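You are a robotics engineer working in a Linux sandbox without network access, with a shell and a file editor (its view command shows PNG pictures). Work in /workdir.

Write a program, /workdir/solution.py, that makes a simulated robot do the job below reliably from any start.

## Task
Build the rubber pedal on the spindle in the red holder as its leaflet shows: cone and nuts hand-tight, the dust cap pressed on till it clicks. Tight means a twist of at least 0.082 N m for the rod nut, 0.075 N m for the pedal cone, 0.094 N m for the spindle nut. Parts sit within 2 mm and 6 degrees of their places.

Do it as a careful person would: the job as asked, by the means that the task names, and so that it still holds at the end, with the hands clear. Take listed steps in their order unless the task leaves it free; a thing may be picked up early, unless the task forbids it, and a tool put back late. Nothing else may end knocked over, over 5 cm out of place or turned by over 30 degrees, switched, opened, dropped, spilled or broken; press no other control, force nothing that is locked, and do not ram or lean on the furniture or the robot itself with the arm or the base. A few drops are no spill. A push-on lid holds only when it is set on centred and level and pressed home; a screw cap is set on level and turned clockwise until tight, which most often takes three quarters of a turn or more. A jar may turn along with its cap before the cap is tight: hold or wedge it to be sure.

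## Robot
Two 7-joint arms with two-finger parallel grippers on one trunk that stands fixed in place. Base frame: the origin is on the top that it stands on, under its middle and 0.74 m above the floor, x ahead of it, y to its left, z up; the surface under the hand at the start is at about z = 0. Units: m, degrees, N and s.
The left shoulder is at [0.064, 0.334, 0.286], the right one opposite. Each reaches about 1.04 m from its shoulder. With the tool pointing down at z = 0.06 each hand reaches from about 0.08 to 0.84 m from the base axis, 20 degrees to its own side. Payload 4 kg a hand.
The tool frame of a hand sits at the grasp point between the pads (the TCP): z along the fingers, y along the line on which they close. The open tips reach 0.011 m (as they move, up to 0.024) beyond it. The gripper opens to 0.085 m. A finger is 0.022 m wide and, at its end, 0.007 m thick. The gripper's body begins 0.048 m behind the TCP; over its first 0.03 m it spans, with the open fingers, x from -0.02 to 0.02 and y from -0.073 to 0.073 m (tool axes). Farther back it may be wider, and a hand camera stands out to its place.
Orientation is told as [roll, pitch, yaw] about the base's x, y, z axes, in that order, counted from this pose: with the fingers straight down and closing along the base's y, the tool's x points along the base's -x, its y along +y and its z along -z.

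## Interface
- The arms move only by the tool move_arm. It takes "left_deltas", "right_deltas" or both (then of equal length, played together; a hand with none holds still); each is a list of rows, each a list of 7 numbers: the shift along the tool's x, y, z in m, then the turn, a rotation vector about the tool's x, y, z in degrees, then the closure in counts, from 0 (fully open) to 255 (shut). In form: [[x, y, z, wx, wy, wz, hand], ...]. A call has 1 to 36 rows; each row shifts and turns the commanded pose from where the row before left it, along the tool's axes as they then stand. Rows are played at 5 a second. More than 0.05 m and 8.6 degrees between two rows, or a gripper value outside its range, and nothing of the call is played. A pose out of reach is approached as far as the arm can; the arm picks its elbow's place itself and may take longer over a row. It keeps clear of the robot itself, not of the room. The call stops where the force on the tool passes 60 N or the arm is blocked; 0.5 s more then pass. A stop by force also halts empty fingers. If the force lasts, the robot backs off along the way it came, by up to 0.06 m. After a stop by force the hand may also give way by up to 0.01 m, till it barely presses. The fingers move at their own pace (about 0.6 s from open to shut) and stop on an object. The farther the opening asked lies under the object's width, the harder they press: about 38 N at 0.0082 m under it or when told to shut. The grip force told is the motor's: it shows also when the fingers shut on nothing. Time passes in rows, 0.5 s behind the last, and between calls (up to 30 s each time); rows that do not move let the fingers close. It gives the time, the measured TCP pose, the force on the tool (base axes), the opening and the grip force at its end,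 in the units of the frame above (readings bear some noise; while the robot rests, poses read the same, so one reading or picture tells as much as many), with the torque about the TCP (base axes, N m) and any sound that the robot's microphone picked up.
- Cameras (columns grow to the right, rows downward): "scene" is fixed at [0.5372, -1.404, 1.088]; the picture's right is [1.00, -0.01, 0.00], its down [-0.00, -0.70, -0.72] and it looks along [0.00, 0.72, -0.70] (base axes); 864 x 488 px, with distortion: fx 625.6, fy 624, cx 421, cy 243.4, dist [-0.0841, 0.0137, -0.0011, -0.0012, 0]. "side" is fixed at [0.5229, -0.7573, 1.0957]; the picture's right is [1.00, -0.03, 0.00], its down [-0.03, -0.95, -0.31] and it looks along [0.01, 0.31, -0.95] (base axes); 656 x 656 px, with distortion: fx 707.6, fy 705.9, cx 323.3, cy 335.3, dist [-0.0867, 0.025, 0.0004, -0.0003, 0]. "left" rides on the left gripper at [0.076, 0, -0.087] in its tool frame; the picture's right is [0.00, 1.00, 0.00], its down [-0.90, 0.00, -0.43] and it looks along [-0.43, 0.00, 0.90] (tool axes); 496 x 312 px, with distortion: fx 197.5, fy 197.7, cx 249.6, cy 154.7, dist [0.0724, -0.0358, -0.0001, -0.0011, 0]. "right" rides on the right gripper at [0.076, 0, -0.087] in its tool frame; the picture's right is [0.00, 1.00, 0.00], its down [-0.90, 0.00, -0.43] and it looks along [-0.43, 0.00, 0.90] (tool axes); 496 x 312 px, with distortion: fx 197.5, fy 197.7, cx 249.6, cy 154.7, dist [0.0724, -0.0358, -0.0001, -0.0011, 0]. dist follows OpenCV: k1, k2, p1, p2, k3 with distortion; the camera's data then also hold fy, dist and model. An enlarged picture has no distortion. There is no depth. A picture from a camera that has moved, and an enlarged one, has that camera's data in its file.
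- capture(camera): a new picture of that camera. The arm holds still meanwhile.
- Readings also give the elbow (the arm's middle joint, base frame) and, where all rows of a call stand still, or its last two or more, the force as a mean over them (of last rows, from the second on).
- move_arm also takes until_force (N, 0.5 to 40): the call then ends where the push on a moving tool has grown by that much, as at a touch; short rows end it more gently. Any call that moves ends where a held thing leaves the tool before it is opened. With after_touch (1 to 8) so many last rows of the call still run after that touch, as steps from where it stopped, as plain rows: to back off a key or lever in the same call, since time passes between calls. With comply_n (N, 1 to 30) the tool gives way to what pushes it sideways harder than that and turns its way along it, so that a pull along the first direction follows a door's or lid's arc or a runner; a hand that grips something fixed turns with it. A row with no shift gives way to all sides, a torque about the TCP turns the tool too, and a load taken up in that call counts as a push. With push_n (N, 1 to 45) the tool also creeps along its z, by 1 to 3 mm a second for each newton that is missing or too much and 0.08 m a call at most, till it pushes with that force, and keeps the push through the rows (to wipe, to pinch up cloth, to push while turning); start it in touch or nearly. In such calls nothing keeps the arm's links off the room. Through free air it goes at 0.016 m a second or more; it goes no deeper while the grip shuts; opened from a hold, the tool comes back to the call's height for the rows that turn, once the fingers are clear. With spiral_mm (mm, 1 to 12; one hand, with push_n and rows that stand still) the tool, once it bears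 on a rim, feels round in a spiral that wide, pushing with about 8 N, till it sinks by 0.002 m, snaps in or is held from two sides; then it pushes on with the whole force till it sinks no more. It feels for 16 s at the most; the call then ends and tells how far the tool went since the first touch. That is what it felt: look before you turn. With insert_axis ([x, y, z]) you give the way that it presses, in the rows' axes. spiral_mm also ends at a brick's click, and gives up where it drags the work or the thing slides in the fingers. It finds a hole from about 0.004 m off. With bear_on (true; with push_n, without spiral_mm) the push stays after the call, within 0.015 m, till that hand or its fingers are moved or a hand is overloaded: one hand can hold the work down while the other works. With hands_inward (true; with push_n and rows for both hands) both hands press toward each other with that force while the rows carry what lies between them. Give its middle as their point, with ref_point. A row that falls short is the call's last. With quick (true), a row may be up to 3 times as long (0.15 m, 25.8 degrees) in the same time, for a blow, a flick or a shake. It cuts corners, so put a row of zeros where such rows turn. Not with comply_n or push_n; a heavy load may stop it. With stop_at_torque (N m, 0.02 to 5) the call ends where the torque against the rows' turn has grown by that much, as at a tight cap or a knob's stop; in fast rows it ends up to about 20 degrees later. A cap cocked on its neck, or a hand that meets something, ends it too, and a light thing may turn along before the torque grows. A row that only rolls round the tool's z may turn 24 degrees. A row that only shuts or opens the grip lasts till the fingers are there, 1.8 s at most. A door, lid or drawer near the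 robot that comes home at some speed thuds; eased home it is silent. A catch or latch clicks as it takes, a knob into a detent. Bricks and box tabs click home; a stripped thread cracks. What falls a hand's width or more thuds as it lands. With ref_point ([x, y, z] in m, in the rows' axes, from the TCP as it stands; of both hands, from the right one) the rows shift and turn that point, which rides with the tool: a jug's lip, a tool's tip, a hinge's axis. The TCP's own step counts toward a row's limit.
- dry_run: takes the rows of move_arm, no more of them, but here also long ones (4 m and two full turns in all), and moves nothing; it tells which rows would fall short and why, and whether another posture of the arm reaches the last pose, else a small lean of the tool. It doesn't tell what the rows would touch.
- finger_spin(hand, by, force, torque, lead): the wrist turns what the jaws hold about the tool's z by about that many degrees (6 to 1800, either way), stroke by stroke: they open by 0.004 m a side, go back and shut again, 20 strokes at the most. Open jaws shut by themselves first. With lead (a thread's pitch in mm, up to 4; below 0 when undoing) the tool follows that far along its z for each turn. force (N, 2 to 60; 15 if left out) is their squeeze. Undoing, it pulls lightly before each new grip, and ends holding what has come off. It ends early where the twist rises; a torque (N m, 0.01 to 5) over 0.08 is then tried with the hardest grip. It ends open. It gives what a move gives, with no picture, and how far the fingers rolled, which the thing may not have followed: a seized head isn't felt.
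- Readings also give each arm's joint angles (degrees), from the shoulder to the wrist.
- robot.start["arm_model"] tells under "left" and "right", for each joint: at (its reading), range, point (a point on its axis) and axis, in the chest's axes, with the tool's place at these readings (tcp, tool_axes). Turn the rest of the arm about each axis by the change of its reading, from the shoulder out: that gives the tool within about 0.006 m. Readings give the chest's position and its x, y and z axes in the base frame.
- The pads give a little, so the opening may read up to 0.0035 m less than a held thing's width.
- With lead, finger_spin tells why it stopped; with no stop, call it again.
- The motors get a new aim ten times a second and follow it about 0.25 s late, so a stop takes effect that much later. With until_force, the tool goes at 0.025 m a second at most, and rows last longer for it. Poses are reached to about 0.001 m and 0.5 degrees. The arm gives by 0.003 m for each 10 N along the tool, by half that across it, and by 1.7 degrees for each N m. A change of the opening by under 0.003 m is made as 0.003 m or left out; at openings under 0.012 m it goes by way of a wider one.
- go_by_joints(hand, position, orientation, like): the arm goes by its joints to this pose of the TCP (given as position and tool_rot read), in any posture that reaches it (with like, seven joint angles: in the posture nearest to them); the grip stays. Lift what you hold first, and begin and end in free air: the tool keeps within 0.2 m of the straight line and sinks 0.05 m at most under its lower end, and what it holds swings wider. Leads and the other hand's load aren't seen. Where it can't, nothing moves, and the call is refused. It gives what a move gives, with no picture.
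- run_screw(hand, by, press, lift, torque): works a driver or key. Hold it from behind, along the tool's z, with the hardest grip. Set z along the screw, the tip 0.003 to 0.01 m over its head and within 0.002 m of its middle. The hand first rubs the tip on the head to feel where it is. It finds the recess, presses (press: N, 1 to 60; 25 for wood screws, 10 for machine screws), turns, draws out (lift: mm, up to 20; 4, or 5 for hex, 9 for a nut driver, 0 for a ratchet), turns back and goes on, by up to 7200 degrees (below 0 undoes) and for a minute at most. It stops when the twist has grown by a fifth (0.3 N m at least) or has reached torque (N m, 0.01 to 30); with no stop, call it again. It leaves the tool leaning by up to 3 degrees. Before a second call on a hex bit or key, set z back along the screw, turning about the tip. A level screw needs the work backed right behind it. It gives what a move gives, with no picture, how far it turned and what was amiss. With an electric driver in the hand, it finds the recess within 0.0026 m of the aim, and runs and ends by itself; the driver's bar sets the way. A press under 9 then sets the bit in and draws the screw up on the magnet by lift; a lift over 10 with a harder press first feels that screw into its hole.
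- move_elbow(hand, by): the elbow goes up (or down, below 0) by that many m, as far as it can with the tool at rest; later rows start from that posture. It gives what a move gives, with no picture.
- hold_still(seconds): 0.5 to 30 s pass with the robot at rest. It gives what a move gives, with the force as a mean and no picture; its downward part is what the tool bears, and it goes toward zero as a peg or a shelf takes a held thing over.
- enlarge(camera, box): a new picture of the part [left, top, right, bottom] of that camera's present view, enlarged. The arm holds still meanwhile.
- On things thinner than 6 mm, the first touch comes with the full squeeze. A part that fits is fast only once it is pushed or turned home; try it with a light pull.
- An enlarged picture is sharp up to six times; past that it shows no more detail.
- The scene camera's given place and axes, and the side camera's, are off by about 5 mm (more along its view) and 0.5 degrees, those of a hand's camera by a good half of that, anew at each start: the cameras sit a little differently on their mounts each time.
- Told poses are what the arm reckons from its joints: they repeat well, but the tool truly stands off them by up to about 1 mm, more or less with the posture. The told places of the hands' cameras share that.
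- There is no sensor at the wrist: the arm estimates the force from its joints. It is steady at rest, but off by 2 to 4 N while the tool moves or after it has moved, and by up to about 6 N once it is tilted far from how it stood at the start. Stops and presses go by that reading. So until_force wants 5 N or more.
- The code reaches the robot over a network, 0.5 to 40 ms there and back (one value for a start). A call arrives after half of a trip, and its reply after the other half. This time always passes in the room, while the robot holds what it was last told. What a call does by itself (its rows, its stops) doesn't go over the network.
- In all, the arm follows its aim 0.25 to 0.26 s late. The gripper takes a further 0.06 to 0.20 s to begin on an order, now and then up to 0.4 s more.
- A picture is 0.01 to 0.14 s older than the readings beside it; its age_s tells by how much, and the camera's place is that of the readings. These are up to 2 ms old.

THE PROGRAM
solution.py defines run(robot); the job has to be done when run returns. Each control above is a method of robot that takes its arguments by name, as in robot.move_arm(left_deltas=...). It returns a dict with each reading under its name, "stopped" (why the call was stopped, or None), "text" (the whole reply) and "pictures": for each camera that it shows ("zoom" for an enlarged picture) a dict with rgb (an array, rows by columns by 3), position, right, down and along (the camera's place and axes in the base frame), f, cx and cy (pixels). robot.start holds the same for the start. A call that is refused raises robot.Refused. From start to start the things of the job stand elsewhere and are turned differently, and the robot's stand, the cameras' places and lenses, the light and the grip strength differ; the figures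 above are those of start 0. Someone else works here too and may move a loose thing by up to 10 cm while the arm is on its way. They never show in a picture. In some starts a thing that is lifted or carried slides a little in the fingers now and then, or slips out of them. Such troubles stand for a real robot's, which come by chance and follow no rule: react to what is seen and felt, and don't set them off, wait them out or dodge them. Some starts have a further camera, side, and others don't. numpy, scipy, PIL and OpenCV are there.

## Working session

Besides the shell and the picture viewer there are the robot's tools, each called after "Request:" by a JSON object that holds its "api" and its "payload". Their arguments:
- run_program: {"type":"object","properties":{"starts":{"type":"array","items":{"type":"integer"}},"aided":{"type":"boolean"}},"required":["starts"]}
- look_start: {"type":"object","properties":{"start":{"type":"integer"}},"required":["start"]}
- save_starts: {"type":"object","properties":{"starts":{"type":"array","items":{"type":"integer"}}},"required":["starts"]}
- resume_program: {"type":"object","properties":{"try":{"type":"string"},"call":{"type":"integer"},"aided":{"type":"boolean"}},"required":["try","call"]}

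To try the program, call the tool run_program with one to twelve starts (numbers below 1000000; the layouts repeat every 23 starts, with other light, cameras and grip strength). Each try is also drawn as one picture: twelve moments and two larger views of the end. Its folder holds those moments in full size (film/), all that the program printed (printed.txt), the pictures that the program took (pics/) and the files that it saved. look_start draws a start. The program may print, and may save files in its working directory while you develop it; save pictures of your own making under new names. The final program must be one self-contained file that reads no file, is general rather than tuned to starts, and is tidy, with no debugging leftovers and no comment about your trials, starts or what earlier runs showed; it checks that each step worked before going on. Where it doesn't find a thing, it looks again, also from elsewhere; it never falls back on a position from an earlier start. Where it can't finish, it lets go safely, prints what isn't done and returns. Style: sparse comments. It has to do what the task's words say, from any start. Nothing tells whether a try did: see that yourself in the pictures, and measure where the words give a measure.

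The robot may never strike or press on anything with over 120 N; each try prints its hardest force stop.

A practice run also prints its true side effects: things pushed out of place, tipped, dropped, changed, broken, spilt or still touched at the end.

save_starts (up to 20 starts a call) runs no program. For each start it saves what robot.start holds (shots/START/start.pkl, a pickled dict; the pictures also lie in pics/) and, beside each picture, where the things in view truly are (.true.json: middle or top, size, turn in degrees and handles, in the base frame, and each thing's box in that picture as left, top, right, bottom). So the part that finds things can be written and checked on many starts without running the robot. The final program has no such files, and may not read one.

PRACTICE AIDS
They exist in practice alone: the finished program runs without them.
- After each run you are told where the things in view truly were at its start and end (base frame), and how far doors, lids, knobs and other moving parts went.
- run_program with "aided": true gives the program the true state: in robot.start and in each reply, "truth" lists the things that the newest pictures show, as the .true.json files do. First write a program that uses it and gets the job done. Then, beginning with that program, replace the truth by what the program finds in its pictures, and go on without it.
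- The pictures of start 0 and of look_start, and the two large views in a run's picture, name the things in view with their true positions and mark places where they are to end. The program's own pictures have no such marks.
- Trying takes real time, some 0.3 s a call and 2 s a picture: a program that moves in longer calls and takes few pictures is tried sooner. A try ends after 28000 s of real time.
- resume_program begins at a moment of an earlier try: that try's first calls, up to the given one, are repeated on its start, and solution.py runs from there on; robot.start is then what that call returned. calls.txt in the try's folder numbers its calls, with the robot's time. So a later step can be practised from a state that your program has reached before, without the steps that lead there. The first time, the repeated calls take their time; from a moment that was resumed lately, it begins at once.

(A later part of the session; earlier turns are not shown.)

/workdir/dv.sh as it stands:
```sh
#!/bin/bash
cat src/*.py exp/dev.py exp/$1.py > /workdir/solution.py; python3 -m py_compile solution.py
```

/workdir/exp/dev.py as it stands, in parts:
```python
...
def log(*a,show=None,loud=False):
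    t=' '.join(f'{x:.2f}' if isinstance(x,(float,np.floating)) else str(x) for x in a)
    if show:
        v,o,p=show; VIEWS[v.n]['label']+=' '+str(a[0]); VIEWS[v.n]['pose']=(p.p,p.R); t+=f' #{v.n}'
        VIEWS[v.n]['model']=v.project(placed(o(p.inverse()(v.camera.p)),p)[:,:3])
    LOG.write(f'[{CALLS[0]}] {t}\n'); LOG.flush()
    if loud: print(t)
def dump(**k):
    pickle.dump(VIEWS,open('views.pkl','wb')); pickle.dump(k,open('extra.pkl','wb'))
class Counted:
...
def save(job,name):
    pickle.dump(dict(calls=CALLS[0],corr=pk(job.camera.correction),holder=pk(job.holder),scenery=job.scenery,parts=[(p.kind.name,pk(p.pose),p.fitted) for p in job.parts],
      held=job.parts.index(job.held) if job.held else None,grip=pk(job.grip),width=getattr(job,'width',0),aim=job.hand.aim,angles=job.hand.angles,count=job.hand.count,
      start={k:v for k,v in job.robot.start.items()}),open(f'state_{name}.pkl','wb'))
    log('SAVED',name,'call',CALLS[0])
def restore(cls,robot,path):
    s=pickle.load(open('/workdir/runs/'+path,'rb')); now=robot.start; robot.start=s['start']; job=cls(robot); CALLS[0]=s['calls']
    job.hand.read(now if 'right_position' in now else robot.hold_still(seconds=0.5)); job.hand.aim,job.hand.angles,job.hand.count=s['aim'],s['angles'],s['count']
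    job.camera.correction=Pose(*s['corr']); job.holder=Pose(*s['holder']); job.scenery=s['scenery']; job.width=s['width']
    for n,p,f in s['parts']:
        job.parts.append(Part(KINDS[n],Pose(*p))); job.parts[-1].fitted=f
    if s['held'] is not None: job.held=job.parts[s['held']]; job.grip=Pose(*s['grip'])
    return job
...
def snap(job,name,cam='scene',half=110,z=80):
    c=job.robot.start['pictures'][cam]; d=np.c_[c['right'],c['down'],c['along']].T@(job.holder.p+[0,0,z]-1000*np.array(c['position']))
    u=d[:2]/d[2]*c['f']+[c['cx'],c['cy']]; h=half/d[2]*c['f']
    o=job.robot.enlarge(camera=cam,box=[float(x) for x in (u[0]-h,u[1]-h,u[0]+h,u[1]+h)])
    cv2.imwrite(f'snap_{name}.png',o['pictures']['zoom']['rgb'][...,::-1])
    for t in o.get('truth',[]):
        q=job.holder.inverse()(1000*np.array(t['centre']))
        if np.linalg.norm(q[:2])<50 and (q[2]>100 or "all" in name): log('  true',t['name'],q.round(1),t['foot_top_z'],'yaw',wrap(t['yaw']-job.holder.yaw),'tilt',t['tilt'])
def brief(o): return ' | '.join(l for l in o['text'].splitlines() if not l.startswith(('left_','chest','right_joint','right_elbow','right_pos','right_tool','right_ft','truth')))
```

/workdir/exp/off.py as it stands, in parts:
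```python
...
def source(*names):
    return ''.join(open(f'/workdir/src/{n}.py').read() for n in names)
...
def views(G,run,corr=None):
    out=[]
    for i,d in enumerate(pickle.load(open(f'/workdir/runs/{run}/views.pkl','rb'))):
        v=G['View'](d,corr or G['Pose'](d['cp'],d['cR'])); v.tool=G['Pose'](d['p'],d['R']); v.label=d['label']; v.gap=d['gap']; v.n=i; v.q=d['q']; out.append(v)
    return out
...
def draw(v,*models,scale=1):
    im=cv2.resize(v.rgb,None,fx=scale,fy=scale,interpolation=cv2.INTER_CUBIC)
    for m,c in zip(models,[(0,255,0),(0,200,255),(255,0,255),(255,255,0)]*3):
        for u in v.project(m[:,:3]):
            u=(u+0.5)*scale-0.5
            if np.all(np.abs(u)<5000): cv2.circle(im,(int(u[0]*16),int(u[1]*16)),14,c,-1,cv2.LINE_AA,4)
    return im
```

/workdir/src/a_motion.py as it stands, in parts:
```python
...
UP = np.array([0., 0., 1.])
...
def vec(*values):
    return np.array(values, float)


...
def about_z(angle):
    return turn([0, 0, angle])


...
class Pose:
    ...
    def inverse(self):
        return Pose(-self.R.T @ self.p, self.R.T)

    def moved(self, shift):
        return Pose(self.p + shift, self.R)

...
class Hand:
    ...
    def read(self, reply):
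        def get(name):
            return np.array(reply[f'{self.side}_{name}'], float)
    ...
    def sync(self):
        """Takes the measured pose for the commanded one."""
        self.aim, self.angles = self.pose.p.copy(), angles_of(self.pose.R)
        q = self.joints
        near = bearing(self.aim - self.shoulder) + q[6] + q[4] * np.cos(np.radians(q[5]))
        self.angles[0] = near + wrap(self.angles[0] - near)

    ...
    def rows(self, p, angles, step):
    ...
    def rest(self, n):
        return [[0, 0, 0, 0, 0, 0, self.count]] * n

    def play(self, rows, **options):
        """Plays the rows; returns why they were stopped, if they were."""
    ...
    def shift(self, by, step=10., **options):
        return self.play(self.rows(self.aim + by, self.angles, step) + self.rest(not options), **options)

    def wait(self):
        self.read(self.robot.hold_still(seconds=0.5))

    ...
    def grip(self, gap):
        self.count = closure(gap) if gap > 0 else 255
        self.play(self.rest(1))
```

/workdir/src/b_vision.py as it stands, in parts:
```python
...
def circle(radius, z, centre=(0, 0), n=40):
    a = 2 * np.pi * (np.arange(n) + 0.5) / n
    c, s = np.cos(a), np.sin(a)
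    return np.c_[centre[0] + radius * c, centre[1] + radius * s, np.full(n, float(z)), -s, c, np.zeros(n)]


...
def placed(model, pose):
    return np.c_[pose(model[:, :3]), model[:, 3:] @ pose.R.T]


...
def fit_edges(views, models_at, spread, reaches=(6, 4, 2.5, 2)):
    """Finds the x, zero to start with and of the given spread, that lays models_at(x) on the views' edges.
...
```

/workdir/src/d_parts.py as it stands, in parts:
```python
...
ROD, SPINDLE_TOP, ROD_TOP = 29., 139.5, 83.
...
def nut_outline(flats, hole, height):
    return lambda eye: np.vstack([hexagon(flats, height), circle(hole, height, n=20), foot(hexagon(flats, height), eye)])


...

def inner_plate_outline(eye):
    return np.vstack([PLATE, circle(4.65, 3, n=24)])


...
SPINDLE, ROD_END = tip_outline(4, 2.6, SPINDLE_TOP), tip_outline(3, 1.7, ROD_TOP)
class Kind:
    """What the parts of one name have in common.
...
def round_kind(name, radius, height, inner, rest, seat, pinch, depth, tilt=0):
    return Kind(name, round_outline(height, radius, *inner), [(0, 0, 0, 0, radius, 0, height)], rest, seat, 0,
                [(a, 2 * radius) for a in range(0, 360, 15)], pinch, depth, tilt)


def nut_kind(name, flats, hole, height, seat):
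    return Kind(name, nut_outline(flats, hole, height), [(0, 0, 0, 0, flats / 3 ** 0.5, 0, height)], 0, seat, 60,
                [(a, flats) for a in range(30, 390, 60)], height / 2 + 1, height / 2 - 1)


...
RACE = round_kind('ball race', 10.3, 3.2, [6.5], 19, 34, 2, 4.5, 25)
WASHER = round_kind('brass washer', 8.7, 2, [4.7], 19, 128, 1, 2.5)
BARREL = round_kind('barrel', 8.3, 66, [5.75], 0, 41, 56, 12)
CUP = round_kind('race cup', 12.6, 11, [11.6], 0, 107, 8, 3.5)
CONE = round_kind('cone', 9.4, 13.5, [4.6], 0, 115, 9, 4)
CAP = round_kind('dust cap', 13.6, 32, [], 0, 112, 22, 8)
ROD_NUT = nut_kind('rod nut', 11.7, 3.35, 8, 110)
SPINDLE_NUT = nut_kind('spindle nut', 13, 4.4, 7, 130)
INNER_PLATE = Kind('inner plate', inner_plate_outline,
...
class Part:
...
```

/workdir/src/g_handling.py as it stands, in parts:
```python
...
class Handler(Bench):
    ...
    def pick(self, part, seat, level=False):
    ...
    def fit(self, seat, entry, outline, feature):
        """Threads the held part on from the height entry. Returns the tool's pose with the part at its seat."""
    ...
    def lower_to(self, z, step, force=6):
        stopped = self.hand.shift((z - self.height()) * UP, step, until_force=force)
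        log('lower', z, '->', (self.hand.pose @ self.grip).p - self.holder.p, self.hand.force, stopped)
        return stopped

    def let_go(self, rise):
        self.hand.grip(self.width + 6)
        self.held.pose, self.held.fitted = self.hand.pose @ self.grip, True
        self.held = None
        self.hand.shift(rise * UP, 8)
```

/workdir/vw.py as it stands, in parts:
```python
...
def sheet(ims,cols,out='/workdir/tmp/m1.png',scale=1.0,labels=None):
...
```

```bash
cd /workdir && grep -v "true outer\|true race cup\|true pedal ball\|true rod" runs/016_start0/log.txt; python3 vw.py 016
```

```text
[539] spin 720 720.00 5 48.10 None [-180.4    0.7   -0.8] [-0.22  0.54 -0.72] 28.80
[541]   true pedal cone [  0.2   0.6 122. ] [0.115, 0.129] yaw -132.85 tilt 0
[542] spin 720 295.00 4 28.80 the twist at the wrist rose to the torque asked for [-67.2   0.1  -0.4] [-0.21  0.29 -0.53] 28.80
[544]   true pedal cone [  0.2   0.6 121. ] [0.115, 0.128] yaw -79.85 tilt 0
[545] SAVED cone call 545
[545] grip brass washer 5.62 [-6. -0.  0.] 17.40 room 25.00
[548] sight brass washer [ 506.23 -407.38   18.94] -36.00 1.00 #0
[550] hover [ 0.27  0.15 -0.12] 0.96 #1
[550] both [ 506.26 -407.24   18.39] -36.00 0.91
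[557] at [ 0.27  0.23 -0.09]
[558] gap 18.00 35.20 [-0.2 -2.2  0.1]
[560] held [ 0.01  0.04 -0.  ] [-0.02 -0.06  0.  ] 0.87 0.88 18.00 loose [ 0.28 -0.01 -0.4 ] 0.03 #2
[560] seat [0.05 0.05 0.22] 0
[562] target [-0.02  0.09 -0.02] 0.00 0.98 #3
[564] held [-0.34 -0.02 -0.  ] [-0.05 -0.05  0.  ] 0.98 0.88 18.00 loose [ 0.3   0.02 -0.47] 0.14 #4
[570] settled [ 0.16 -0.14  0.69]
[571] lower 137.50 -> [ -0.02   0.05 137.24] [ 0.  -0.2  0.5] None
[572] lower 135.50 -> [ -0.46  -0.05 135.24] [ 0.1 -0.7  0.9] None
[573] lower 133.50 -> [ -0.36  -0.15 133.84] [ 0.  -0.8  0.8] None
[574] lower 131.50 -> [ -0.26   0.05 131.44] [ 0.5 -0.6  0.2] None
[575] lower 129.50 -> [ -0.06   0.15 129.34] [ 0.1 -0.7  0. ] None
[576] lower 127.50 -> [  0.08   0.19 128.84] [-0.1 -0.8  2. ] None
[577] lower 125.50 -> [  0.18   0.19 128.54] [-1.9 -0.8  6.8] None
[578]   true brass washer [  0.2   0.6 130. ] [0.129, 0.132] yaw 15.15 tilt 1
[578]   true pedal cone [  0.2   0.6 121. ] [0.115, 0.128] yaw -79.85 tilt 0
[582]   true brass washer [  0.2   0.6 129. ] [0.128, 0.13] yaw 15.15 tilt 0
[582]   true pedal cone [  0.2   0.6 121. ] [0.115, 0.128] yaw -79.85 tilt 0
[582] SAVED brass washer call 582
[582] grip spindle nut 0.07 [-13.  -0.   0.] 13 room 25.00
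[585] sight spindle nut [ 740.58 -510.      0.04] -163.42 0.86 #6
[587] hover [ 0.18 -0.2   0.02] 0.71 #7
[587] both [ 740.58 -510.02   -0.03] -163.52 0.64
[594] at [-0.01 -0.12  0.36]
[595] gap 12.70 32.40 [-1.4  0.  -0.1]
[597] held [-0.53  0.24 -0.  ] [-0.    0.04  0.03] 0.75 0.49 12.70 loose [-1.29 -0.04  2.22] 1.48 #8
[597] seat [-15.31  -0.04   0.11] 9
[599] target [-0.1   0.06 -0.03] 0.00 0.96 #9
[601] held [ 0.17 -0.31 -0.  ] [ 0.02  0.03 -0.04] 0.63 0.50 12.70 loose [ 0.43  0.06 -0.6 ] 0.51 #10
[607] settled [ 0.24 -0.   -0.23]
[608] lower 137.50 -> [ -0.16  -0.04 137.32] [ 0.4 -0.7  0.3] None
[609] lower 135.50 -> [  0.04   0.36 135.92] [ 0.8 -0.2  0.4] None
[610]   true brass washer [  0.2   0.6 129. ] [0.128, 0.13] yaw 15.15 tilt 0
[610]   true pedal cone [  0.2   0.6 121. ] [0.115, 0.128] yaw -79.85 tilt 0
[610]   true spindle nut [  0.2   0.6 139. ] [0.135, 0.142] yaw -119.85 tilt 0
[610] SAVED nut_on call 610
[611] spin 720 720.00 6 57.00 None [0.48 0.4  0.4 ] [-0.17  1.11  3.75] 21.30
[613]   true brass washer [  0.2   0.6 129. ] [0.128, 0.13] yaw 15.15 tilt 0
[613]   true pedal cone [  0.2   0.6 121. ] [0.115, 0.128] yaw -79.85 tilt 0
[613]   true spindle nut [  0.2   0.6 137. ] [0.133, 0.14] yaw -119.85 tilt 0
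[614] spin 720 720.00 6 57.30 None [-0.12 -0.4  -0.1 ] [-0.28  0.29  2.85] 21.30
[616]   true brass washer [  0.2   0.6 129. ] [0.128, 0.13] yaw 15.15 tilt 0
[616]   true pedal cone [  0.2   0.6 121. ] [0.115, 0.128] yaw -79.85 tilt 0
[616]   true spindle nut [  0.2   0.6 135. ] [0.131, 0.138] yaw -119.85 tilt 0
[617] spin 720 672.00 6 54.90 the twist at the wrist rose to the torque asked for [-112.22   -0.4    -0.1 ] [0.36 0.85 0.95] 21.30
[619]   true brass washer [  0.2   0.6 129. ] [0.128, 0.13] yaw 16.15 tilt 0
[619]   true pedal cone [  0.2   0.6 121. ] [0.115, 0.128] yaw -79.85 tilt 0
[619]   true spindle nut [  0.2   0.6 133. ] [0.13, 0.137] yaw -0.85 tilt 0
[623]   true brass washer [  0.2   0.6 129. ] [0.128, 0.13] yaw 16.15 tilt 0
[623]   true pedal cone [  0.2   0.6 121. ] [0.115, 0.128] yaw -79.85 tilt 0
[623]   true spindle nut [  0.2   0.6 133. ] [0.13, 0.137] yaw 0.15 tilt 0
[623] SAVED spindle nut call 623
[623] grip dust cap 0.14 [ 0. -0.  0.] 27.20 room 13.10
[626] sight dust cap [ 589.48 -309.7    -0.04] 0.00 0.60 #12
[628] hover [ 1.5   0.29 -0.01] 0.34 #13
[628] TROUBLE the dust cap has been moved
[(0, 'brass washer sight'), (1, 'brass washer hover'), (2, 'brass washer held'), (3, 'brass washer target'), (4, 'brass washer held'), (5, 'brass washer'), (6, 'spindle nut sight'), (7, 'spindle nut hover'), (8, 'spindle nut held'), (9, 'spindle nut target'), (10, 'spindle nut held'), (11, 'spindle nut'), (12, 'cap sight'), (13, 'cap hover')]
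```

```bash
cd /workdir && python3 vw.py 016 "[12,13,8,10,5,11]" 2 1.2
```

```text
(no output)
```

View /workdir/tmp/m1.png

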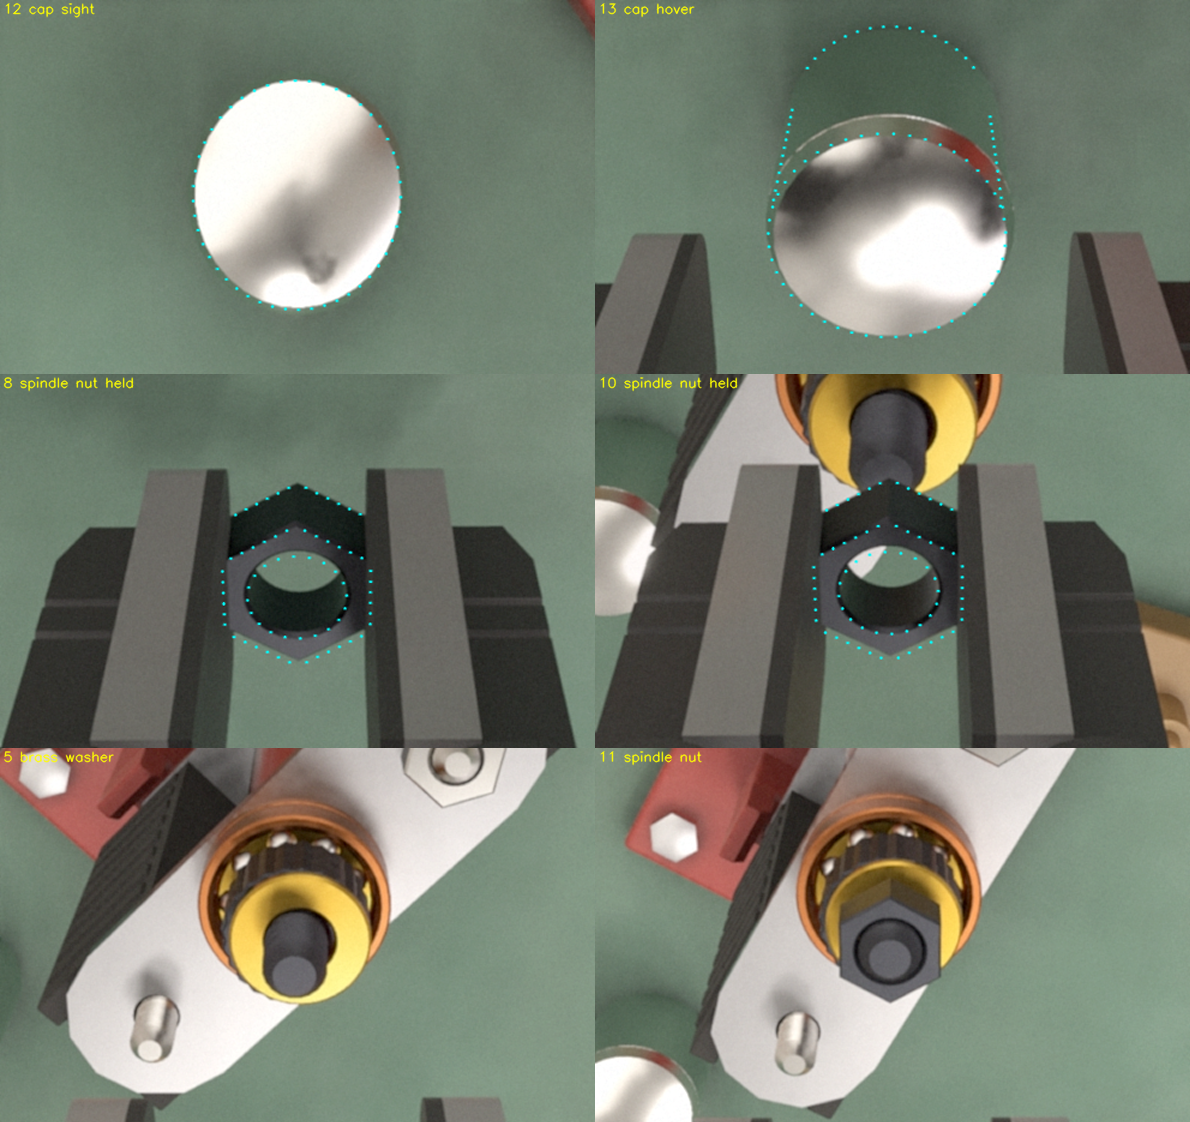

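```bash
cd /workdir && cat > tmp/t21.py <<'E'
from exp.off import *
G={}; exec(source('a_motion','b_vision','c_space','d_parts','e_bench'),G); globals().update(G)
V=views(G,'016_start0')
def run(vs,f,x0,spread,name):
    x,share=fit_edges(vs,lambda x:[f(np.array(x0)+x,v) for v in vs],spread,(8,6,4,3,2,2))
    print(name,np.array(x0)+x,share)
    return [draw(v,f(np.array(x0)+x,v),scale=1.2) for v in vs]
def cap(x,v):
    eye=v.camera.p-[x[0],x[1],0]
    a=circle(x[2],x[3],n=48); b=circle(x[4],x[5],n=48); b=b[b[:,:2]@eye[:2]>0.3*14*np.linalg.norm(eye[:2])] if np.linalg.norm(eye[:2])>30 else b[:0]
    return placed(np.vstack([a,b]),Pose([x[0],x[1],0]))
ims=run([V[12],V[13]],cap,[589.7,-309.6,13.3,32,14.3,29.5],[1,1,1,1,1,1],'cap')
def nut(x,v):
    P=Pose([x[0],x[1],0],about_z(x[2]))
    return placed(nut_outline(x[3],x[4],x[5])(P.inverse()(v.camera.p)),P)
ims+=run([V[6],V[7]],nut,[740.58,-510,-163.5,12.7,4.7,7],[1,1,1,1,1,1],'snut')
sheet(ims,2)
print(V[13].camera.p, V[12].camera.p)
E
./py tmp/t21.py; python3 vw.py 015
```

```text
cap [ 589.66 -309.74   13.58   29.91   13.48   29.62] 0.9826086956521739
snut [ 740.56 -510.03 -163.52   13.08    4.77    6.92] 0.8548387096774194
[ 663.74 -312.4   149.95] [ 589.58 -308.69  217.15]
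[(0, 'race cup sight'), (1, 'race cup hover'), (2, 'race cup held'), (3, 'race cup target'), (4, 'race cup held'), (5, 'race cup'), (6, 'ball race sight'), (7, 'ball race hover'), (8, 'ball race held'), (9, 'ball race target'), (10, 'ball race held'), (11, 'ball race'), (12, 'cone sight'), (13, 'cone hover'), (14, 'cone held'), (15, 'cone target'), (16, 'cone held'), (17, 'cone')]
```

```bash
cd /workdir && cat > tmp/t21.py <<'E'
from exp.off import *
G={}; exec(source('a_motion','b_vision','c_space','d_parts','e_bench'),G); globals().update(G)
V=views(G,'016_start0')
def run(vs,f,x0,spread,name,scale=1.2):
    x,share=fit_edges(vs,lambda x:[f(np.array(x0)+x,v) for v in vs],spread,(6,4,3,2,2))
    print(name,np.array(x0)+x,share)
    return [draw(v,f(np.array(x0)+x,v),scale=scale) for v in vs]
def cap(x,v):
    eye=v.camera.p-[589.66,-309.74,0]
    a=circle(x[2],x[3],n=48); b=circle(x[4],x[5],n=48); b=b[b[:,:2]@eye[:2]>-0.2*14*np.linalg.norm(eye[:2])] if np.linalg.norm(eye[:2])>30 else b[:0]
    return placed(np.vstack([a,b]),Pose([x[0],x[1],0]))
ims=run([V[12],V[13]],cap,[589.66,-309.74,13.58,29.9,14.6,27],[1,1,1,1,1,1],'cap')
V=views(G,'015_start0')
ims+=[draw(V[i],scale=1.2) for i in (0,1,12,13)]
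sheet(ims,2)
E
./py tmp/t21.py
```

```text
cap [ 589.64 -309.74   13.59   29.83   14.69   27.32] 0.983739837398374
```

View /workdir/tmp/m1.png

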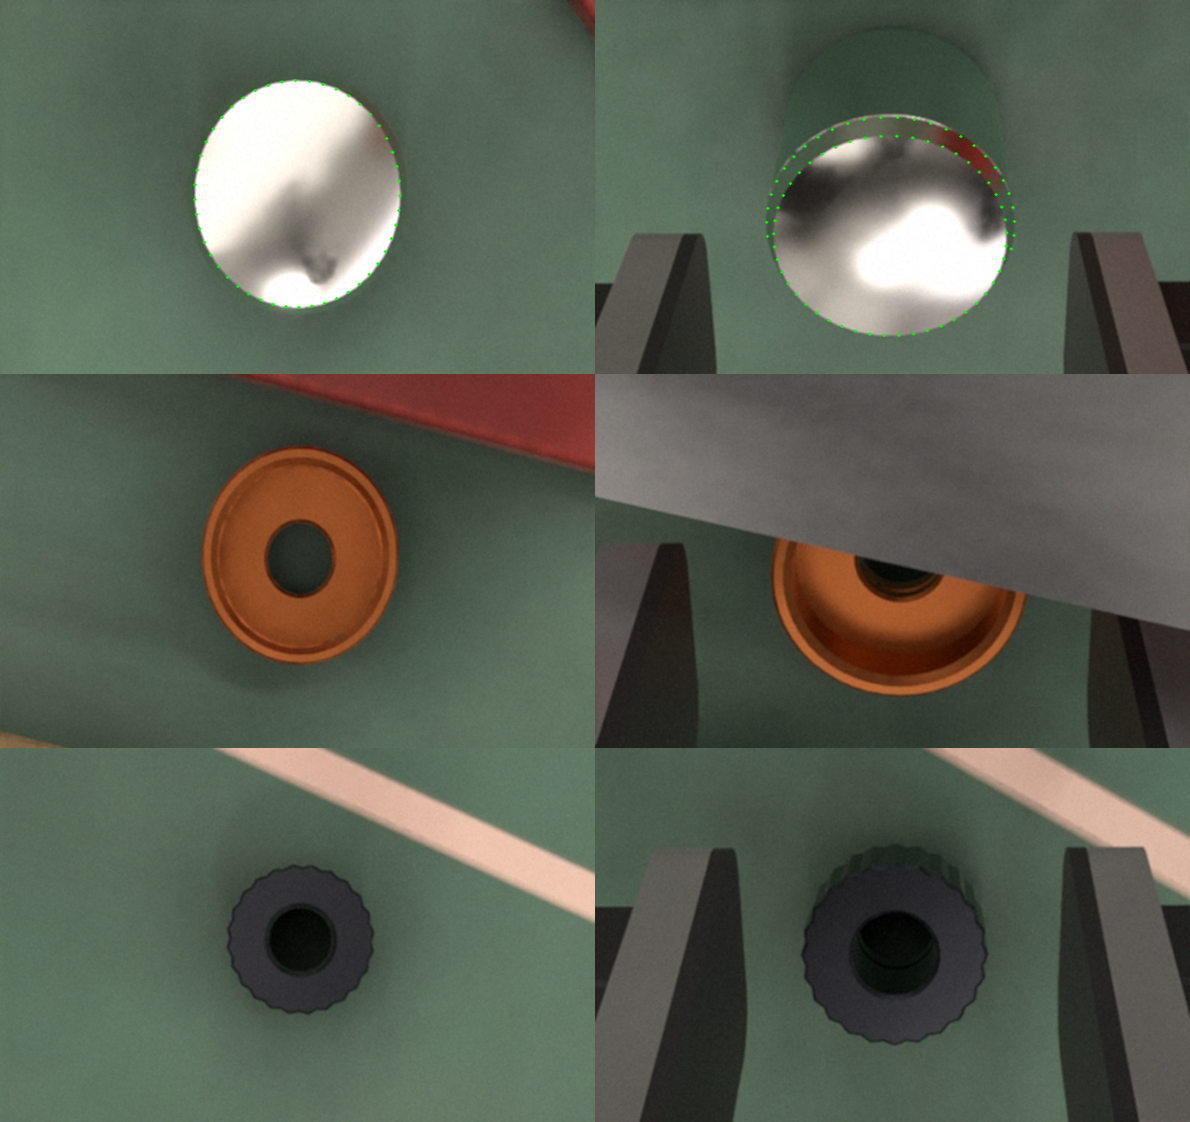

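```bash
cd /workdir && python3 - <<'E'
s=open('src/d_parts.py').read()
s=s.replace("""def inner_plate_outline""","""def cap_outline(eye):
    shoulder = circle(14.7, 27.3, n=48)
    return np.vstack([circle(13.6, 29.85, n=64), shoulder[shoulder[:, :2] @ eye[:2] > 5 * eye[2]]])


def inner_plate_outline""")
s=s.replace("CAP = round_kind('dust cap', 13.6, 32, [], 0, 112, 22, 8)","CAP = Kind('dust cap', cap_outline, [(0, 0, 0, 0, 14.7, 0, 32)], 0, 112, 0, [(a, 29.4) for a in range(0, 360, 15)], 21, 7)")
s=s.replace("nut_kind('spindle nut', 13, 4.4, 7, 130)","nut_kind('spindle nut', 13, 4.75, 6.9, 130)")
s=s.replace("19, 128, 1, 2.5)","19, 128.2, 1, 2.5)").replace("0, 115, 9, 4)","0, 114.7, 9, 4)")
open('src/d_parts.py','w').write(s)
E
cat > exp/e12.py <<'E'
def run(robot):
    robot=Counted(robot); job=restore(Handler,robot,'016_start0/state_spindle nut.pkl'); hand=job.hand
    try:
        kind=CAP; part=Part(CAP,Pose([590,-309,0])); job.parts.append(part); LABEL[0]='cap'; seat=job.holder.moved(112*UP)
        job.pick(part,seat,True)
        pose,above=job.fit(seat,SPINDLE_TOP,SPINDLE,job.holder)
        save(job,'cap_over')
        job.lower_to(124,3)
        for z in np.arange(122,100,-2):
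            st=job.lower_to(z,1,35)
            log(brief(hand.reply))
            snap(job,'cap',half=50,z=115)
            if st: break
        job.let_go(60); snap(job,'cap1',half=50,z=115)
    except Trouble as e: log('TROUBLE',e,loud=True)
    finally: dump()
E
./dv.sh e12
```

```text
(no output)
```

Request:
{"api": "resume_program", "payload": {"try": "016_start0", "call": 623, "aided": true}}

```text
start 0: the program ran to its end; ended at 1371 s after 47 calls; force stops 0; side effects: none; picture: runs/017_start0/film.png
truly, at the start (base frame, m): dust seal middle [0.404, -0.333, 0.021], turned -36.0 degrees; pedal ball race middle [0.438, -0.358, 0.021], turned -36.0 degrees; inner plate middle [0.521, -0.26, 0.043], turned -55.0 degrees; pedal barrel middle [0.567, -0.233, 0.033], turned -3.0 degrees; tread block middle [0.587, -0.174, 0.033], turned 4.0 degrees; tread block middle [0.635, -0.262, 0.033], turned 73.0 degrees; pedal reflector middle [0.748, -0.331, 0.031], turned -46.0 degrees; pedal reflector middle [0.783, -0.366, 0.031], turned -46.0 degrees; outer plate middle [0.863, -0.455, 0.014], turned -45.0 degrees; race cup middle [0.703, -0.356, 0.005], turned -46.0 degrees; pedal ball race middle [0.472, -0.382, 0.021], turned -36.0 degrees; brass washer middle [0.506, -0.407, 0.02], turned -36.0 degrees; rod nut middle [0.488, -0.534, 0.004], turned 63.0 degrees; rod nut middle [0.842, -0.503, 0.004], turned 98.0 degrees; pedal cone middle [0.836, -0.632, 0.007], turned -120.0 degrees; spindle nut middle [0.74, -0.51, 0.004], turned -163.0 degrees
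truly, at the end (base frame, m): inner plate middle [0.658, -0.389, 0.077], turned -45.0 degrees; pedal barrel middle [0.658, -0.389, 0.074], turned -14.0 degrees; tread block middle [0.679, -0.409, 0.074], turned -46.0 degrees; tread block middle [0.637, -0.368, 0.074], turned 135.0 degrees; pedal reflector middle [0.684, -0.415, 0.081], turned -46.0 degrees; pedal reflector middle [0.631, -0.362, 0.081], turned -45.0 degrees; outer plate middle [0.658, -0.389, 0.109], turned -45.0 degrees; race cup middle [0.658, -0.389, 0.112], turned 30.0 degrees; pedal ball race middle [0.658, -0.389, 0.114], turned -29.0 degrees; brass washer middle [0.658, -0.389, 0.129], turned -29.0 degrees; rod nut middle [0.678, -0.409, 0.114], turned 78.0 degrees; rod nut middle [0.842, -0.503, 0.004], turned 98.0 degrees; pedal cone middle [0.658, -0.389, 0.121], turned -125.0 degrees; spindle nut middle [0.658, -0.389, 0.133], turned -45.0 degrees; pedal dust cap middle [0.658, -0.389, 0.128], turned 105.0 degrees; slotted block middle [0.766, -0.349, 0.011], turned -46.0 degrees
```

```bash
cd /workdir && grep -v "true outer\|true race cup\|true pedal ball\|true rod\|true brass\|true spindle\|true pedal cone" runs/017_start0/log.txt | cut -c1-260
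```

```text
[623] grip dust cap 0.14 [ 0. -0.  0.] 29.40 room 12.35
[626] sight dust cap [ 589.56 -309.58    0.08] 0.00 1.00 #0
[628] hover [ 0.33  0.11 -0.13] 0.99 #1
[628] both [ 589.62 -309.5    -0.47] -0.00 0.99
[631] at [ 0.38  0.   -0.78]
[632] gap 29.50 33.90 [ 0.   1.1 -0.5]
[634] held [-0.01 -0.11  0.  ] [0.02 0.06 0.  ] 0.69 0.75 29.50 loose [ 0.02  0.01 -0.01] 0.09 #2
[634] seat [-0.45 -0.06 -0.13] 0
[636] target [0.06 0.19 0.  ] -0.00 1.00 #3
[638] held [-0.03  0.26  0.  ] [0.01 0.05 0.  ] 0.71 0.67 29.50 loose [-0.13 -0.01  0.15] 0.07 #4
[644] settled [-0.69 -0.08  0.14]
[644] SAVED cap_over call 644
[645] lower 124 -> [ -0.63  -0.19 123.88] [-0.1  0.4 -1.3] None
[646] lower 122 -> [ -0.63  -0.19 122.58] [-0.1  0.2 -0.9] None
[646] time_s: 1353.5 | right_wrist_torque: [0.03, 0.07, 0.19] | right_finger_gap: 0.0295 | right_grasp_force: 34.2 | right joints allow a turn about the tool's z of: [210.0, -200.0]
[647]   true pedal dust cap [ -0.5  -0.1 139. ] [0.123, 0.155] yaw 151.15 tilt 0
[648] lower 120 -> [ -0.73  -0.19 120.18] [-0.2  0.3 -1.1] None
[648] time_s: 1354.6 | right_wrist_torque: [-0.04, 0.11, 0.15] | right_finger_gap: 0.0295 | right_grasp_force: 34.7 | right joints allow a turn about the tool's z of: [210.0, -200.0]
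[649]   true pedal dust cap [ -0.5  -0.1 136. ] [0.121, 0.152] yaw 151.15 tilt 0
[650] lower 118 -> [ -0.13  -0.39 117.78] [ 0.   0.6 -1. ] None
[650] time_s: 1355.8 | right_wrist_torque: [-0.05, 0.15, 0.09] | right_finger_gap: 0.0295 | right_grasp_force: 33.6 | right joints allow a turn about the tool's z of: [210.0, -200.0]
[651]   true pedal dust cap [  0.2   0.6 134. ] [0.118, 0.15] yaw 151.15 tilt 0
[652] lower 116 -> [ -0.13  -0.09 115.68] [ 0.2  0.2 -1.1] None
[652] time_s: 1356.8 | right_wrist_torque: [-0.04, 0.17, 0.04] | right_finger_gap: 0.0295 | right_grasp_force: 34.1 | right joints allow a turn about the tool's z of: [210.0, -200.0]
[653]   true pedal dust cap [  0.2   0.6 132. ] [0.116, 0.148] yaw 151.15 tilt 0
[654] lower 114 -> [ -0.23  -0.19 114.28] [ 0.4  0.2 -0.9] None
[654] time_s: 1357.8 | right_wrist_torque: [-0.03, 0.21, 0.02] | right_finger_gap: 0.0295 | right_grasp_force: 34.1 | right joints allow a turn about the tool's z of: [210.0, -200.0]
[655]   true pedal dust cap [  0.2   0.6 131. ] [0.115, 0.146] yaw 151.15 tilt 0
[656] lower 112 -> [ -0.06  -0.09 112.68] [ 0.1 -0.6 -0.8] None
[656] time_s: 1359.0 | right_wrist_torque: [0.0, 0.2, -0.11] | right_finger_gap: 0.0295 | right_grasp_force: 33.6 | right joints allow a turn about the tool's z of: [210.0, -200.0]
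[657]   true pedal dust cap [  0.2   0.6 129. ] [0.113, 0.145] yaw 151.15 tilt 0
[658] lower 110 -> [ -0.09  -0.09 112.48] [ 0.2 -0.8  3.1] None
[658] time_s: 1360.2 | right_wrist_torque: [-0.03, 0.03, -0.12] | right_finger_gap: 0.0295 | right_grasp_force: 33.6 | right joints allow a turn about the tool's z of: [210.0, -200.0]
[659]   true pedal dust cap [  0.2   0.6 129. ] [0.113, 0.145] yaw 151.15 tilt 0
[660] lower 108 -> [  0.47  -0.16 112.28] [-1.  -0.7  8.5] None
[660] time_s: 1361.8 | right_wrist_torque: [-0.01, 0.08, -0.11] | right_finger_gap: 0.0295 | right_grasp_force: 33.3 | right joints allow a turn about the tool's z of: [210.0, -200.0]
[661]   true pedal dust cap [  0.2   0.6 129. ] [0.113, 0.144] yaw 151.15 tilt 0
[662] lower 106 -> [  0.94   0.1  111.48] [-4.7 -0.7 17.7] None
[662] time_s: 1363.7 | right_wrist_torque: [0.07, 0.17, -0.08] | right_finger_gap: 0.0295 | right_grasp_force: 34.3 | right joints allow a turn about the tool's z of: [210.0, -200.0] | heard: snap
[663]   true pedal dust cap [  0.9   1.3 128. ] [0.112, 0.144] yaw 151.15 tilt 1
[664] lower 104 -> [  2.24  -0.07 105.68] [-3.5  0.  19.2] None
[664] time_s: 1365.9 | right_wrist_torque: [0.07, 0.38, -0.02] | right_finger_gap: 0.0295 | right_grasp_force: 34.1 | right joints allow a turn about the tool's z of: [210.0, -200.0]
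[665]   true pedal dust cap [  0.9   1.3 128. ] [0.112, 0.144] yaw 150.15 tilt 1
[666] lower 102 -> [  2.31  -0.07 105.58] [-4.9  0.1 23.3] None
[666] time_s: 1367.3 | right_wrist_torque: [0.08, 0.46, -0.02] | right_finger_gap: 0.0295 | right_grasp_force: 33.8 | right joints allow a turn about the tool's z of: [210.0, -200.0]
[667]   true pedal dust cap [  0.9   1.3 128. ] [0.112, 0.144] yaw 150.15 tilt 1
[670]   true pedal dust cap [  0.2   0.6 128. ] [0.112, 0.144] yaw 150.15 tilt 0
```

```bash
cd /workdir && cat > exp/e13.py <<'E'
def run(robot):
    robot=Counted(robot); job=restore(Handler,robot,'016_start0/state_nut_on.pkl'); hand=job.hand
    try:
        hand.wait(); hand.sync(); h=hand.angles[0]
        for tq in (0.12,0.12,0.15,0.2,0.3,0.45,0.7,1.0,1.5):
            o=hand.read(robot.finger_spin(hand='right',by=120,lead=1.0,torque=tq)); hand.sync()
            log('spin',tq,o['fingers rolled'],o['strokes'],o['stopped'],hand.angles-[h,0,0],o.get('heard'),hand.pose.p-job.holder.p)
            hand.play(hand.rows(hand.aim,vec(h,0,0),10)+hand.rest(1))
            snap(job,'n',half=50,z=115)
        log(list(o)); log(o['text'][:1500])
    except Trouble as e: log('TROUBLE',e,loud=True)
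    finally: dump()
E
./dv.sh e13
```

```text
(no output)
```

Request:
{"api": "resume_program", "payload": {"try": "016_start0", "call": 619}}

```text
start 0: the program ran to its end; ended at 1445 s after 28 calls; force stops 0; side effects: pedal lock is still touched; picture: runs/018_start0/film.png
truly, at the start (base frame, m): dust seal middle [0.404, -0.333, 0.021], turned -36.0 degrees; pedal ball race middle [0.438, -0.358, 0.021], turned -36.0 degrees; inner plate middle [0.521, -0.26, 0.043], turned -55.0 degrees; pedal barrel middle [0.567, -0.233, 0.033], turned -3.0 degrees; tread block middle [0.587, -0.174, 0.033], turned 4.0 degrees; tread block middle [0.635, -0.262, 0.033], turned 73.0 degrees; pedal reflector middle [0.748, -0.331, 0.031], turned -46.0 degrees; pedal reflector middle [0.783, -0.366, 0.031], turned -46.0 degrees; outer plate middle [0.863, -0.455, 0.014], turned -45.0 degrees; race cup middle [0.703, -0.356, 0.005], turned -46.0 degrees; pedal ball race middle [0.472, -0.382, 0.021], turned -36.0 degrees; brass washer middle [0.506, -0.407, 0.02], turned -36.0 degrees; rod nut middle [0.488, -0.534, 0.004], turned 63.0 degrees; rod nut middle [0.842, -0.503, 0.004], turned 98.0 degrees; pedal cone middle [0.836, -0.632, 0.007], turned -120.0 degrees; spindle nut middle [0.74, -0.51, 0.004], turned -163.0 degrees
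truly, at the end (base frame, m): inner plate middle [0.658, -0.389, 0.077], turned -45.0 degrees; pedal barrel middle [0.658, -0.389, 0.074], turned -14.0 degrees; tread block middle [0.679, -0.409, 0.074], turned -46.0 degrees; tread block middle [0.637, -0.368, 0.074], turned 135.0 degrees; pedal reflector middle [0.684, -0.415, 0.081], turned -46.0 degrees; pedal reflector middle [0.631, -0.362, 0.081], turned -45.0 degrees; outer plate middle [0.658, -0.389, 0.109], turned -45.0 degrees; race cup middle [0.657, -0.389, 0.112], turned 30.0 degrees; pedal ball race middle [0.657, -0.389, 0.114], turned -29.0 degrees; brass washer middle [0.658, -0.388, 0.129], turned 78.0 degrees; rod nut middle [0.678, -0.409, 0.114], turned 78.0 degrees; rod nut middle [0.842, -0.503, 0.004], turned 98.0 degrees; pedal cone middle [0.658, -0.389, 0.121], turned -17.0 degrees; spindle nut middle [0.658, -0.389, 0.133], turned -107.0 degrees; pedal dust cap middle [0.59, -0.309, 0.016], turned 106.0 degrees; slotted block middle [0.766, -0.349, 0.011], turned -46.0 degrees
```

```bash
cd /workdir && cat runs/018_start0/log.txt | cut -c1-600 | grep -v "^left_\|^right_\|chest"
```

```text
[612] spin 0.12 87.00 3 the twist at the wrist rose to the torque asked for [-52.2  -0.    0. ] None [ -0.58   0.5  156.65]
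[615] spin 0.12 38.00 2 the twist at the wrist rose to the torque asked for [-15.9   0.1   0.1] None [ -0.48   0.3  156.65]
[618] spin 0.15 17.00 2 the twist at the wrist rose to the torque asked for [-25.3  -0.    0.2] None [ -0.98   0.6  156.45]
[621] spin 0.20 11.00 2 the twist at the wrist rose to the torque asked for [-16.6   0.    0.1] None [ -0.88   0.6  156.15]
[624] spin 0.30 83.00 2 the twist at the wrist rose to the torque asked for [-49.2  -0.3   0.4] None [ -0.48   0.5  156.15]
[627] spin 0.45 120.00 2 None [-119.8   -0.     0. ] None [ -0.58   0.1  155.95]
[630] spin 0.70 120.00 2 None [-119.9   -0.     0. ] None [ -0.58  -0.   155.75]
[633] spin 1.00 120.00 2 None [-120.1   -0.1    0.1] None [ -0.68   0.2  155.25]
[636] spin 1.50 120.00 2 None [-120.3    0.1    0.2] None [ -0.58   0.2  154.75]
[638] time_s: 1441.2
fingers rolled: 120.0
strokes: 2
```

```bash
cd /workdir && cat > exp/e13.py <<'E'
def yaws(job):
    o=job.robot.capture(camera='scene'); c=job.robot.start['pictures']['scene']
    d=np.c_[c['right'],c['down'],c['along']].T@(job.holder.p+[0,0,120]-1000*np.array(c['position']))
    u=d[:2]/d[2]*c['f']+[c['cx'],c['cy']]; h=50/d[2]*c['f']
    o=job.robot.enlarge(camera='scene',box=[float(x) for x in (u[0]-h,u[1]-h,u[0]+h,u[1]+h)])
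    return [(t['name'],t['yaw']) for t in o['truth'] if t['name'] in ('pedal cone','spindle nut','brass washer','rod nut','outer plate') and t['centre'][2]>0.1]
def run(robot):
    robot=Counted(robot); job=restore(Handler,robot,'016_start0/state_nut_on.pkl'); hand=job.hand
    try:
        hand.wait(); hand.sync(); h=hand.angles[0]; log(yaws(job))
        for tq in (0.12,0.12,0.12,0.12,0.15,0.15,0.18,0.2,0.25,0.3,0.35,0.4):
            o=hand.read(robot.finger_spin(hand='right',by=120,lead=1.0,torque=tq)); hand.sync()
            log('spin',tq,o['fingers rolled'],o['strokes'],bool(o['stopped']),hand.angles-[h,0,0],o.get('heard'),yaws(job))
            hand.play(hand.rows(hand.aim,vec(h,0,0),10)+hand.rest(1))
    except Trouble as e: log('TROUBLE',e,loud=True)
    finally: dump()
E
./dv.sh e13
```

```text
(no output)
```

Request:
{"api": "resume_program", "payload": {"try": "016_start0", "call": 619, "aided": true}}

```text
start 0: the program ran to its end; ended at 1484 s after 51 calls; force stops 0; side effects: pedal lock is still touched; picture: runs/019_start0/film.png
truly, at the start (base frame, m): dust seal middle [0.404, -0.333, 0.021], turned -36.0 degrees; pedal ball race middle [0.438, -0.358, 0.021], turned -36.0 degrees; inner plate middle [0.521, -0.26, 0.043], turned -55.0 degrees; pedal barrel middle [0.567, -0.233, 0.033], turned -3.0 degrees; tread block middle [0.587, -0.174, 0.033], turned 4.0 degrees; tread block middle [0.635, -0.262, 0.033], turned 73.0 degrees; pedal reflector middle [0.748, -0.331, 0.031], turned -46.0 degrees; pedal reflector middle [0.783, -0.366, 0.031], turned -46.0 degrees; outer plate middle [0.863, -0.455, 0.014], turned -45.0 degrees; race cup middle [0.703, -0.356, 0.005], turned -46.0 degrees; pedal ball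 race middle [0.472, -0.382, 0.021], turned -36.0 degrees; brass washer middle [0.506, -0.407, 0.02], turned -36.0 degrees; rod nut middle [0.488, -0.534, 0.004], turned 63.0 degrees; rod nut middle [0.842, -0.503, 0.004], turned 98.0 degrees; pedal cone middle [0.836, -0.632, 0.007], turned -120.0 degrees; spindle nut middle [0.74, -0.51, 0.004], turned -163.0 degrees
truly, at the end (base frame, m): inner plate middle [0.658, -0.389, 0.077], turned -45.0 degrees; pedal barrel middle [0.658, -0.389, 0.074], turned -14.0 degrees; tread block middle [0.679, -0.409, 0.074], turned -46.0 degrees; tread block middle [0.637, -0.368, 0.074], turned 135.0 degrees; pedal reflector middle [0.684, -0.415, 0.081], turned -46.0 degrees; pedal reflector middle [0.631, -0.362, 0.081], turned -45.0 degrees; outer plate middle [0.658, -0.389, 0.109], turned -45.0 degrees; race cup middle [0.657, -0.389, 0.112], turned 30.0 degrees; pedal ball race middle [0.657, -0.389, 0.114], turned -29.0 degrees; brass washer middle [0.658, -0.389, 0.129], turned 79.0 degrees; rod nut middle [0.678, -0.409, 0.114], turned 78.0 degrees; rod nut middle [0.842, -0.503, 0.004], turned 98.0 degrees; pedal cone middle [0.658, -0.389, 0.121], turned -17.0 degrees; spindle nut middle [0.658, -0.389, 0.133], turned -107.0 degrees; pedal dust cap middle [0.59, -0.309, 0.016], turned 106.0 degrees; slotted block middle [0.766, -0.349, 0.011], turned -46.0 degrees
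```

```bash
cd /workdir && cat runs/019_start0/log.txt | cut -c1-600; sed -n '/finger_spin/p' runs/019_start0/calls.txt | head -3; grep -A30 "^\[638\]" runs/018_start0/log.txt | cut -c1-300
```

```text
[613] [('outer plate', -45.0), ('brass washer', -29.0), ('rod nut', 78.0), ('pedal cone', -125.0), ('spindle nut', -46.0)]
[616] spin 0.12 88.00 3 True [-51.5  -0.1   0. ] None [('outer plate', -45.0), ('brass washer', -30.0), ('rod nut', 78.0), ('pedal cone', -125.0), ('spindle nut', -156.0)]
[620] spin 0.12 37.00 2 True [-15.3  -0.    0. ] None [('outer plate', -45.0), ('brass washer', -30.0), ('rod nut', 78.0), ('pedal cone', -125.0), ('spindle nut', -158.0)]
[624] spin 0.12 18.00 2 True [-21.1  -0.   -0.1] None [('outer plate', -45.0), ('brass washer', -35.0), ('rod nut', 78.0), ('pedal cone', -130.0), ('spindle nut', 174.0)]
[628] spin 0.12 2.00 2 True [-5.4 -0.   0. ] None [('outer plate', -45.0), ('brass washer', -35.0), ('rod nut', 78.0), ('pedal cone', -130.0), ('spindle nut', -170.0)]
[632] spin 0.15 2.00 2 True [-7.  -0.1 -0. ] None [('outer plate', -45.0), ('brass washer', -34.0), ('rod nut', 78.0), ('pedal cone', -130.0), ('spindle nut', -172.0)]
[636] spin 0.15 2.00 2 True [-7.8 -0.2  0.1] None [('outer plate', -45.0), ('brass washer', -34.0), ('rod nut', 78.0), ('pedal cone', -130.0), ('spindle nut', -173.0)]
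[640] spin 0.18 2.00 2 True [-13.5  -0.2   0.1] None [('outer plate', -45.0), ('brass washer', -34.0), ('rod nut', 78.0), ('pedal cone', -130.0), ('spindle nut', -178.0)]
[644] spin 0.20 11.00 2 True [-16.6  -0.1   0.2] None [('outer plate', -45.0), ('brass washer', -34.0), ('rod nut', 78.0), ('pedal cone', -130.0), ('spindle nut', 179.0)]
[648] spin 0.25 55.00 2 True [-29.   -0.    0.1] None [('outer plate', -45.0), ('brass washer', -33.0), ('rod nut', 78.0), ('pedal cone', -129.0), ('spindle nut', 166.0)]
[652] spin 0.30 73.00 2 True [-46.6  -0.2   0.4] None [('outer plate', -45.0), ('brass washer', -34.0), ('rod nut', 78.0), ('pedal cone', -130.0), ('spindle nut', 150.0)]
[656] spin 0.35 120.00 2 False [-120.2   -0.     0.1] None [('outer plate', -45.0), ('brass washer', -34.0), ('rod nut', 78.0), ('pedal cone', -130.0), ('spindle nut', 140.0)]
[660] spin 0.40 120.00 2 False [-120.2   -0.2   -0.2] None [('outer plate', -45.0), ('brass washer', -34.0), ('rod nut', 78.0), ('pedal cone', -130.0), ('spindle nut', 139.0)]
314 561.8 s finger_spin
328 592.2 s finger_spin
331 604.7 s finger_spin
[638] ['stopped', 'text', 'time_s', 'left_position', 'left_tool_rot', 'left_ft_force', 'left_mean force', 'left_wrist_torque', 'left_finger_gap', 'left_grasp_force', 'left_joint angles', 'left_elbow', 'right_position', 'right_tool_rot', 'right_ft_force', 'right_mean force', 'right_wrist_torque', 'ri
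[638] time_s: 1441.2
left_position: [0.2102, 0.198, 0.5011]
left_tool_rot: [-0.1, -0.1, 0.0]
left_ft_force: [-1.5, 1.7, -0.5]
left_mean force: [-1.52, 1.74, -0.54]
left_wrist_torque: [-0.29, -0.18, 0.06]
left_finger_gap: 0.0853
left_grasp_force: 0.0
left_joint angles: [35.6, -12.8, -3.4, 81.4, -0.8, 111.3, 140.8]
left_elbow: [-0.0129, 0.3889, 0.696]
right_position: [0.6569, -0.3891, 0.1547]
right_tool_rot: [-0.2, 0.1, 44.5]
right_ft_force: [0.2, 0.8, -1.0]
right_mean force: [0.05, 0.8, -0.96]
right_wrist_torque: [-0.23, 0.21, -0.02]
right_finger_gap: 0.0205
right_grasp_force: 0.0
right_joint angles: [8.6, 48.5, 30.8, 65.0, -23.6, 72.3, -115.0]
right_elbow: [0.3751, -0.289, 0.562]
chest position: [-0.0002, -0.0, 0.2857]
chest axes: [[1.0, 0.0, 0.0], [0.0, 1.0, 0.0], [0.0, 0.0, 1.0]]
fingers rolled: 120.0
strokes: 2
```

```bash
cd /workdir && python3 - <<'E'
s=open('exp/e13.py').read()
s=s.replace("hand.wait(); hand.sync(); h=hand.angles[0]; log(yaws(job))","hand.wait(); hand.sync(); h=hand.angles[0]; hand.grip(22); log(yaws(job))")
s=s.replace("(0.12,0.12,0.12,0.12,0.15,0.15,0.18,0.2,0.25,0.3,0.35,0.4)","(0.05,0.05,0.07,0.08,0.1,0.1,0.12,0.12,0.15,0.15,0.18,0.2,0.25,0.3)").replace("by=120","by=180")
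s=s.replace("    o=job.robot.capture(camera='scene'); c=","    c=")
s=s.replace("    except Trouble","        hand.shift(50*UP)\n    except Trouble")
open('exp/e13.py','w').write(s)
E
./dv.sh e13
```

```text
(no output)
```

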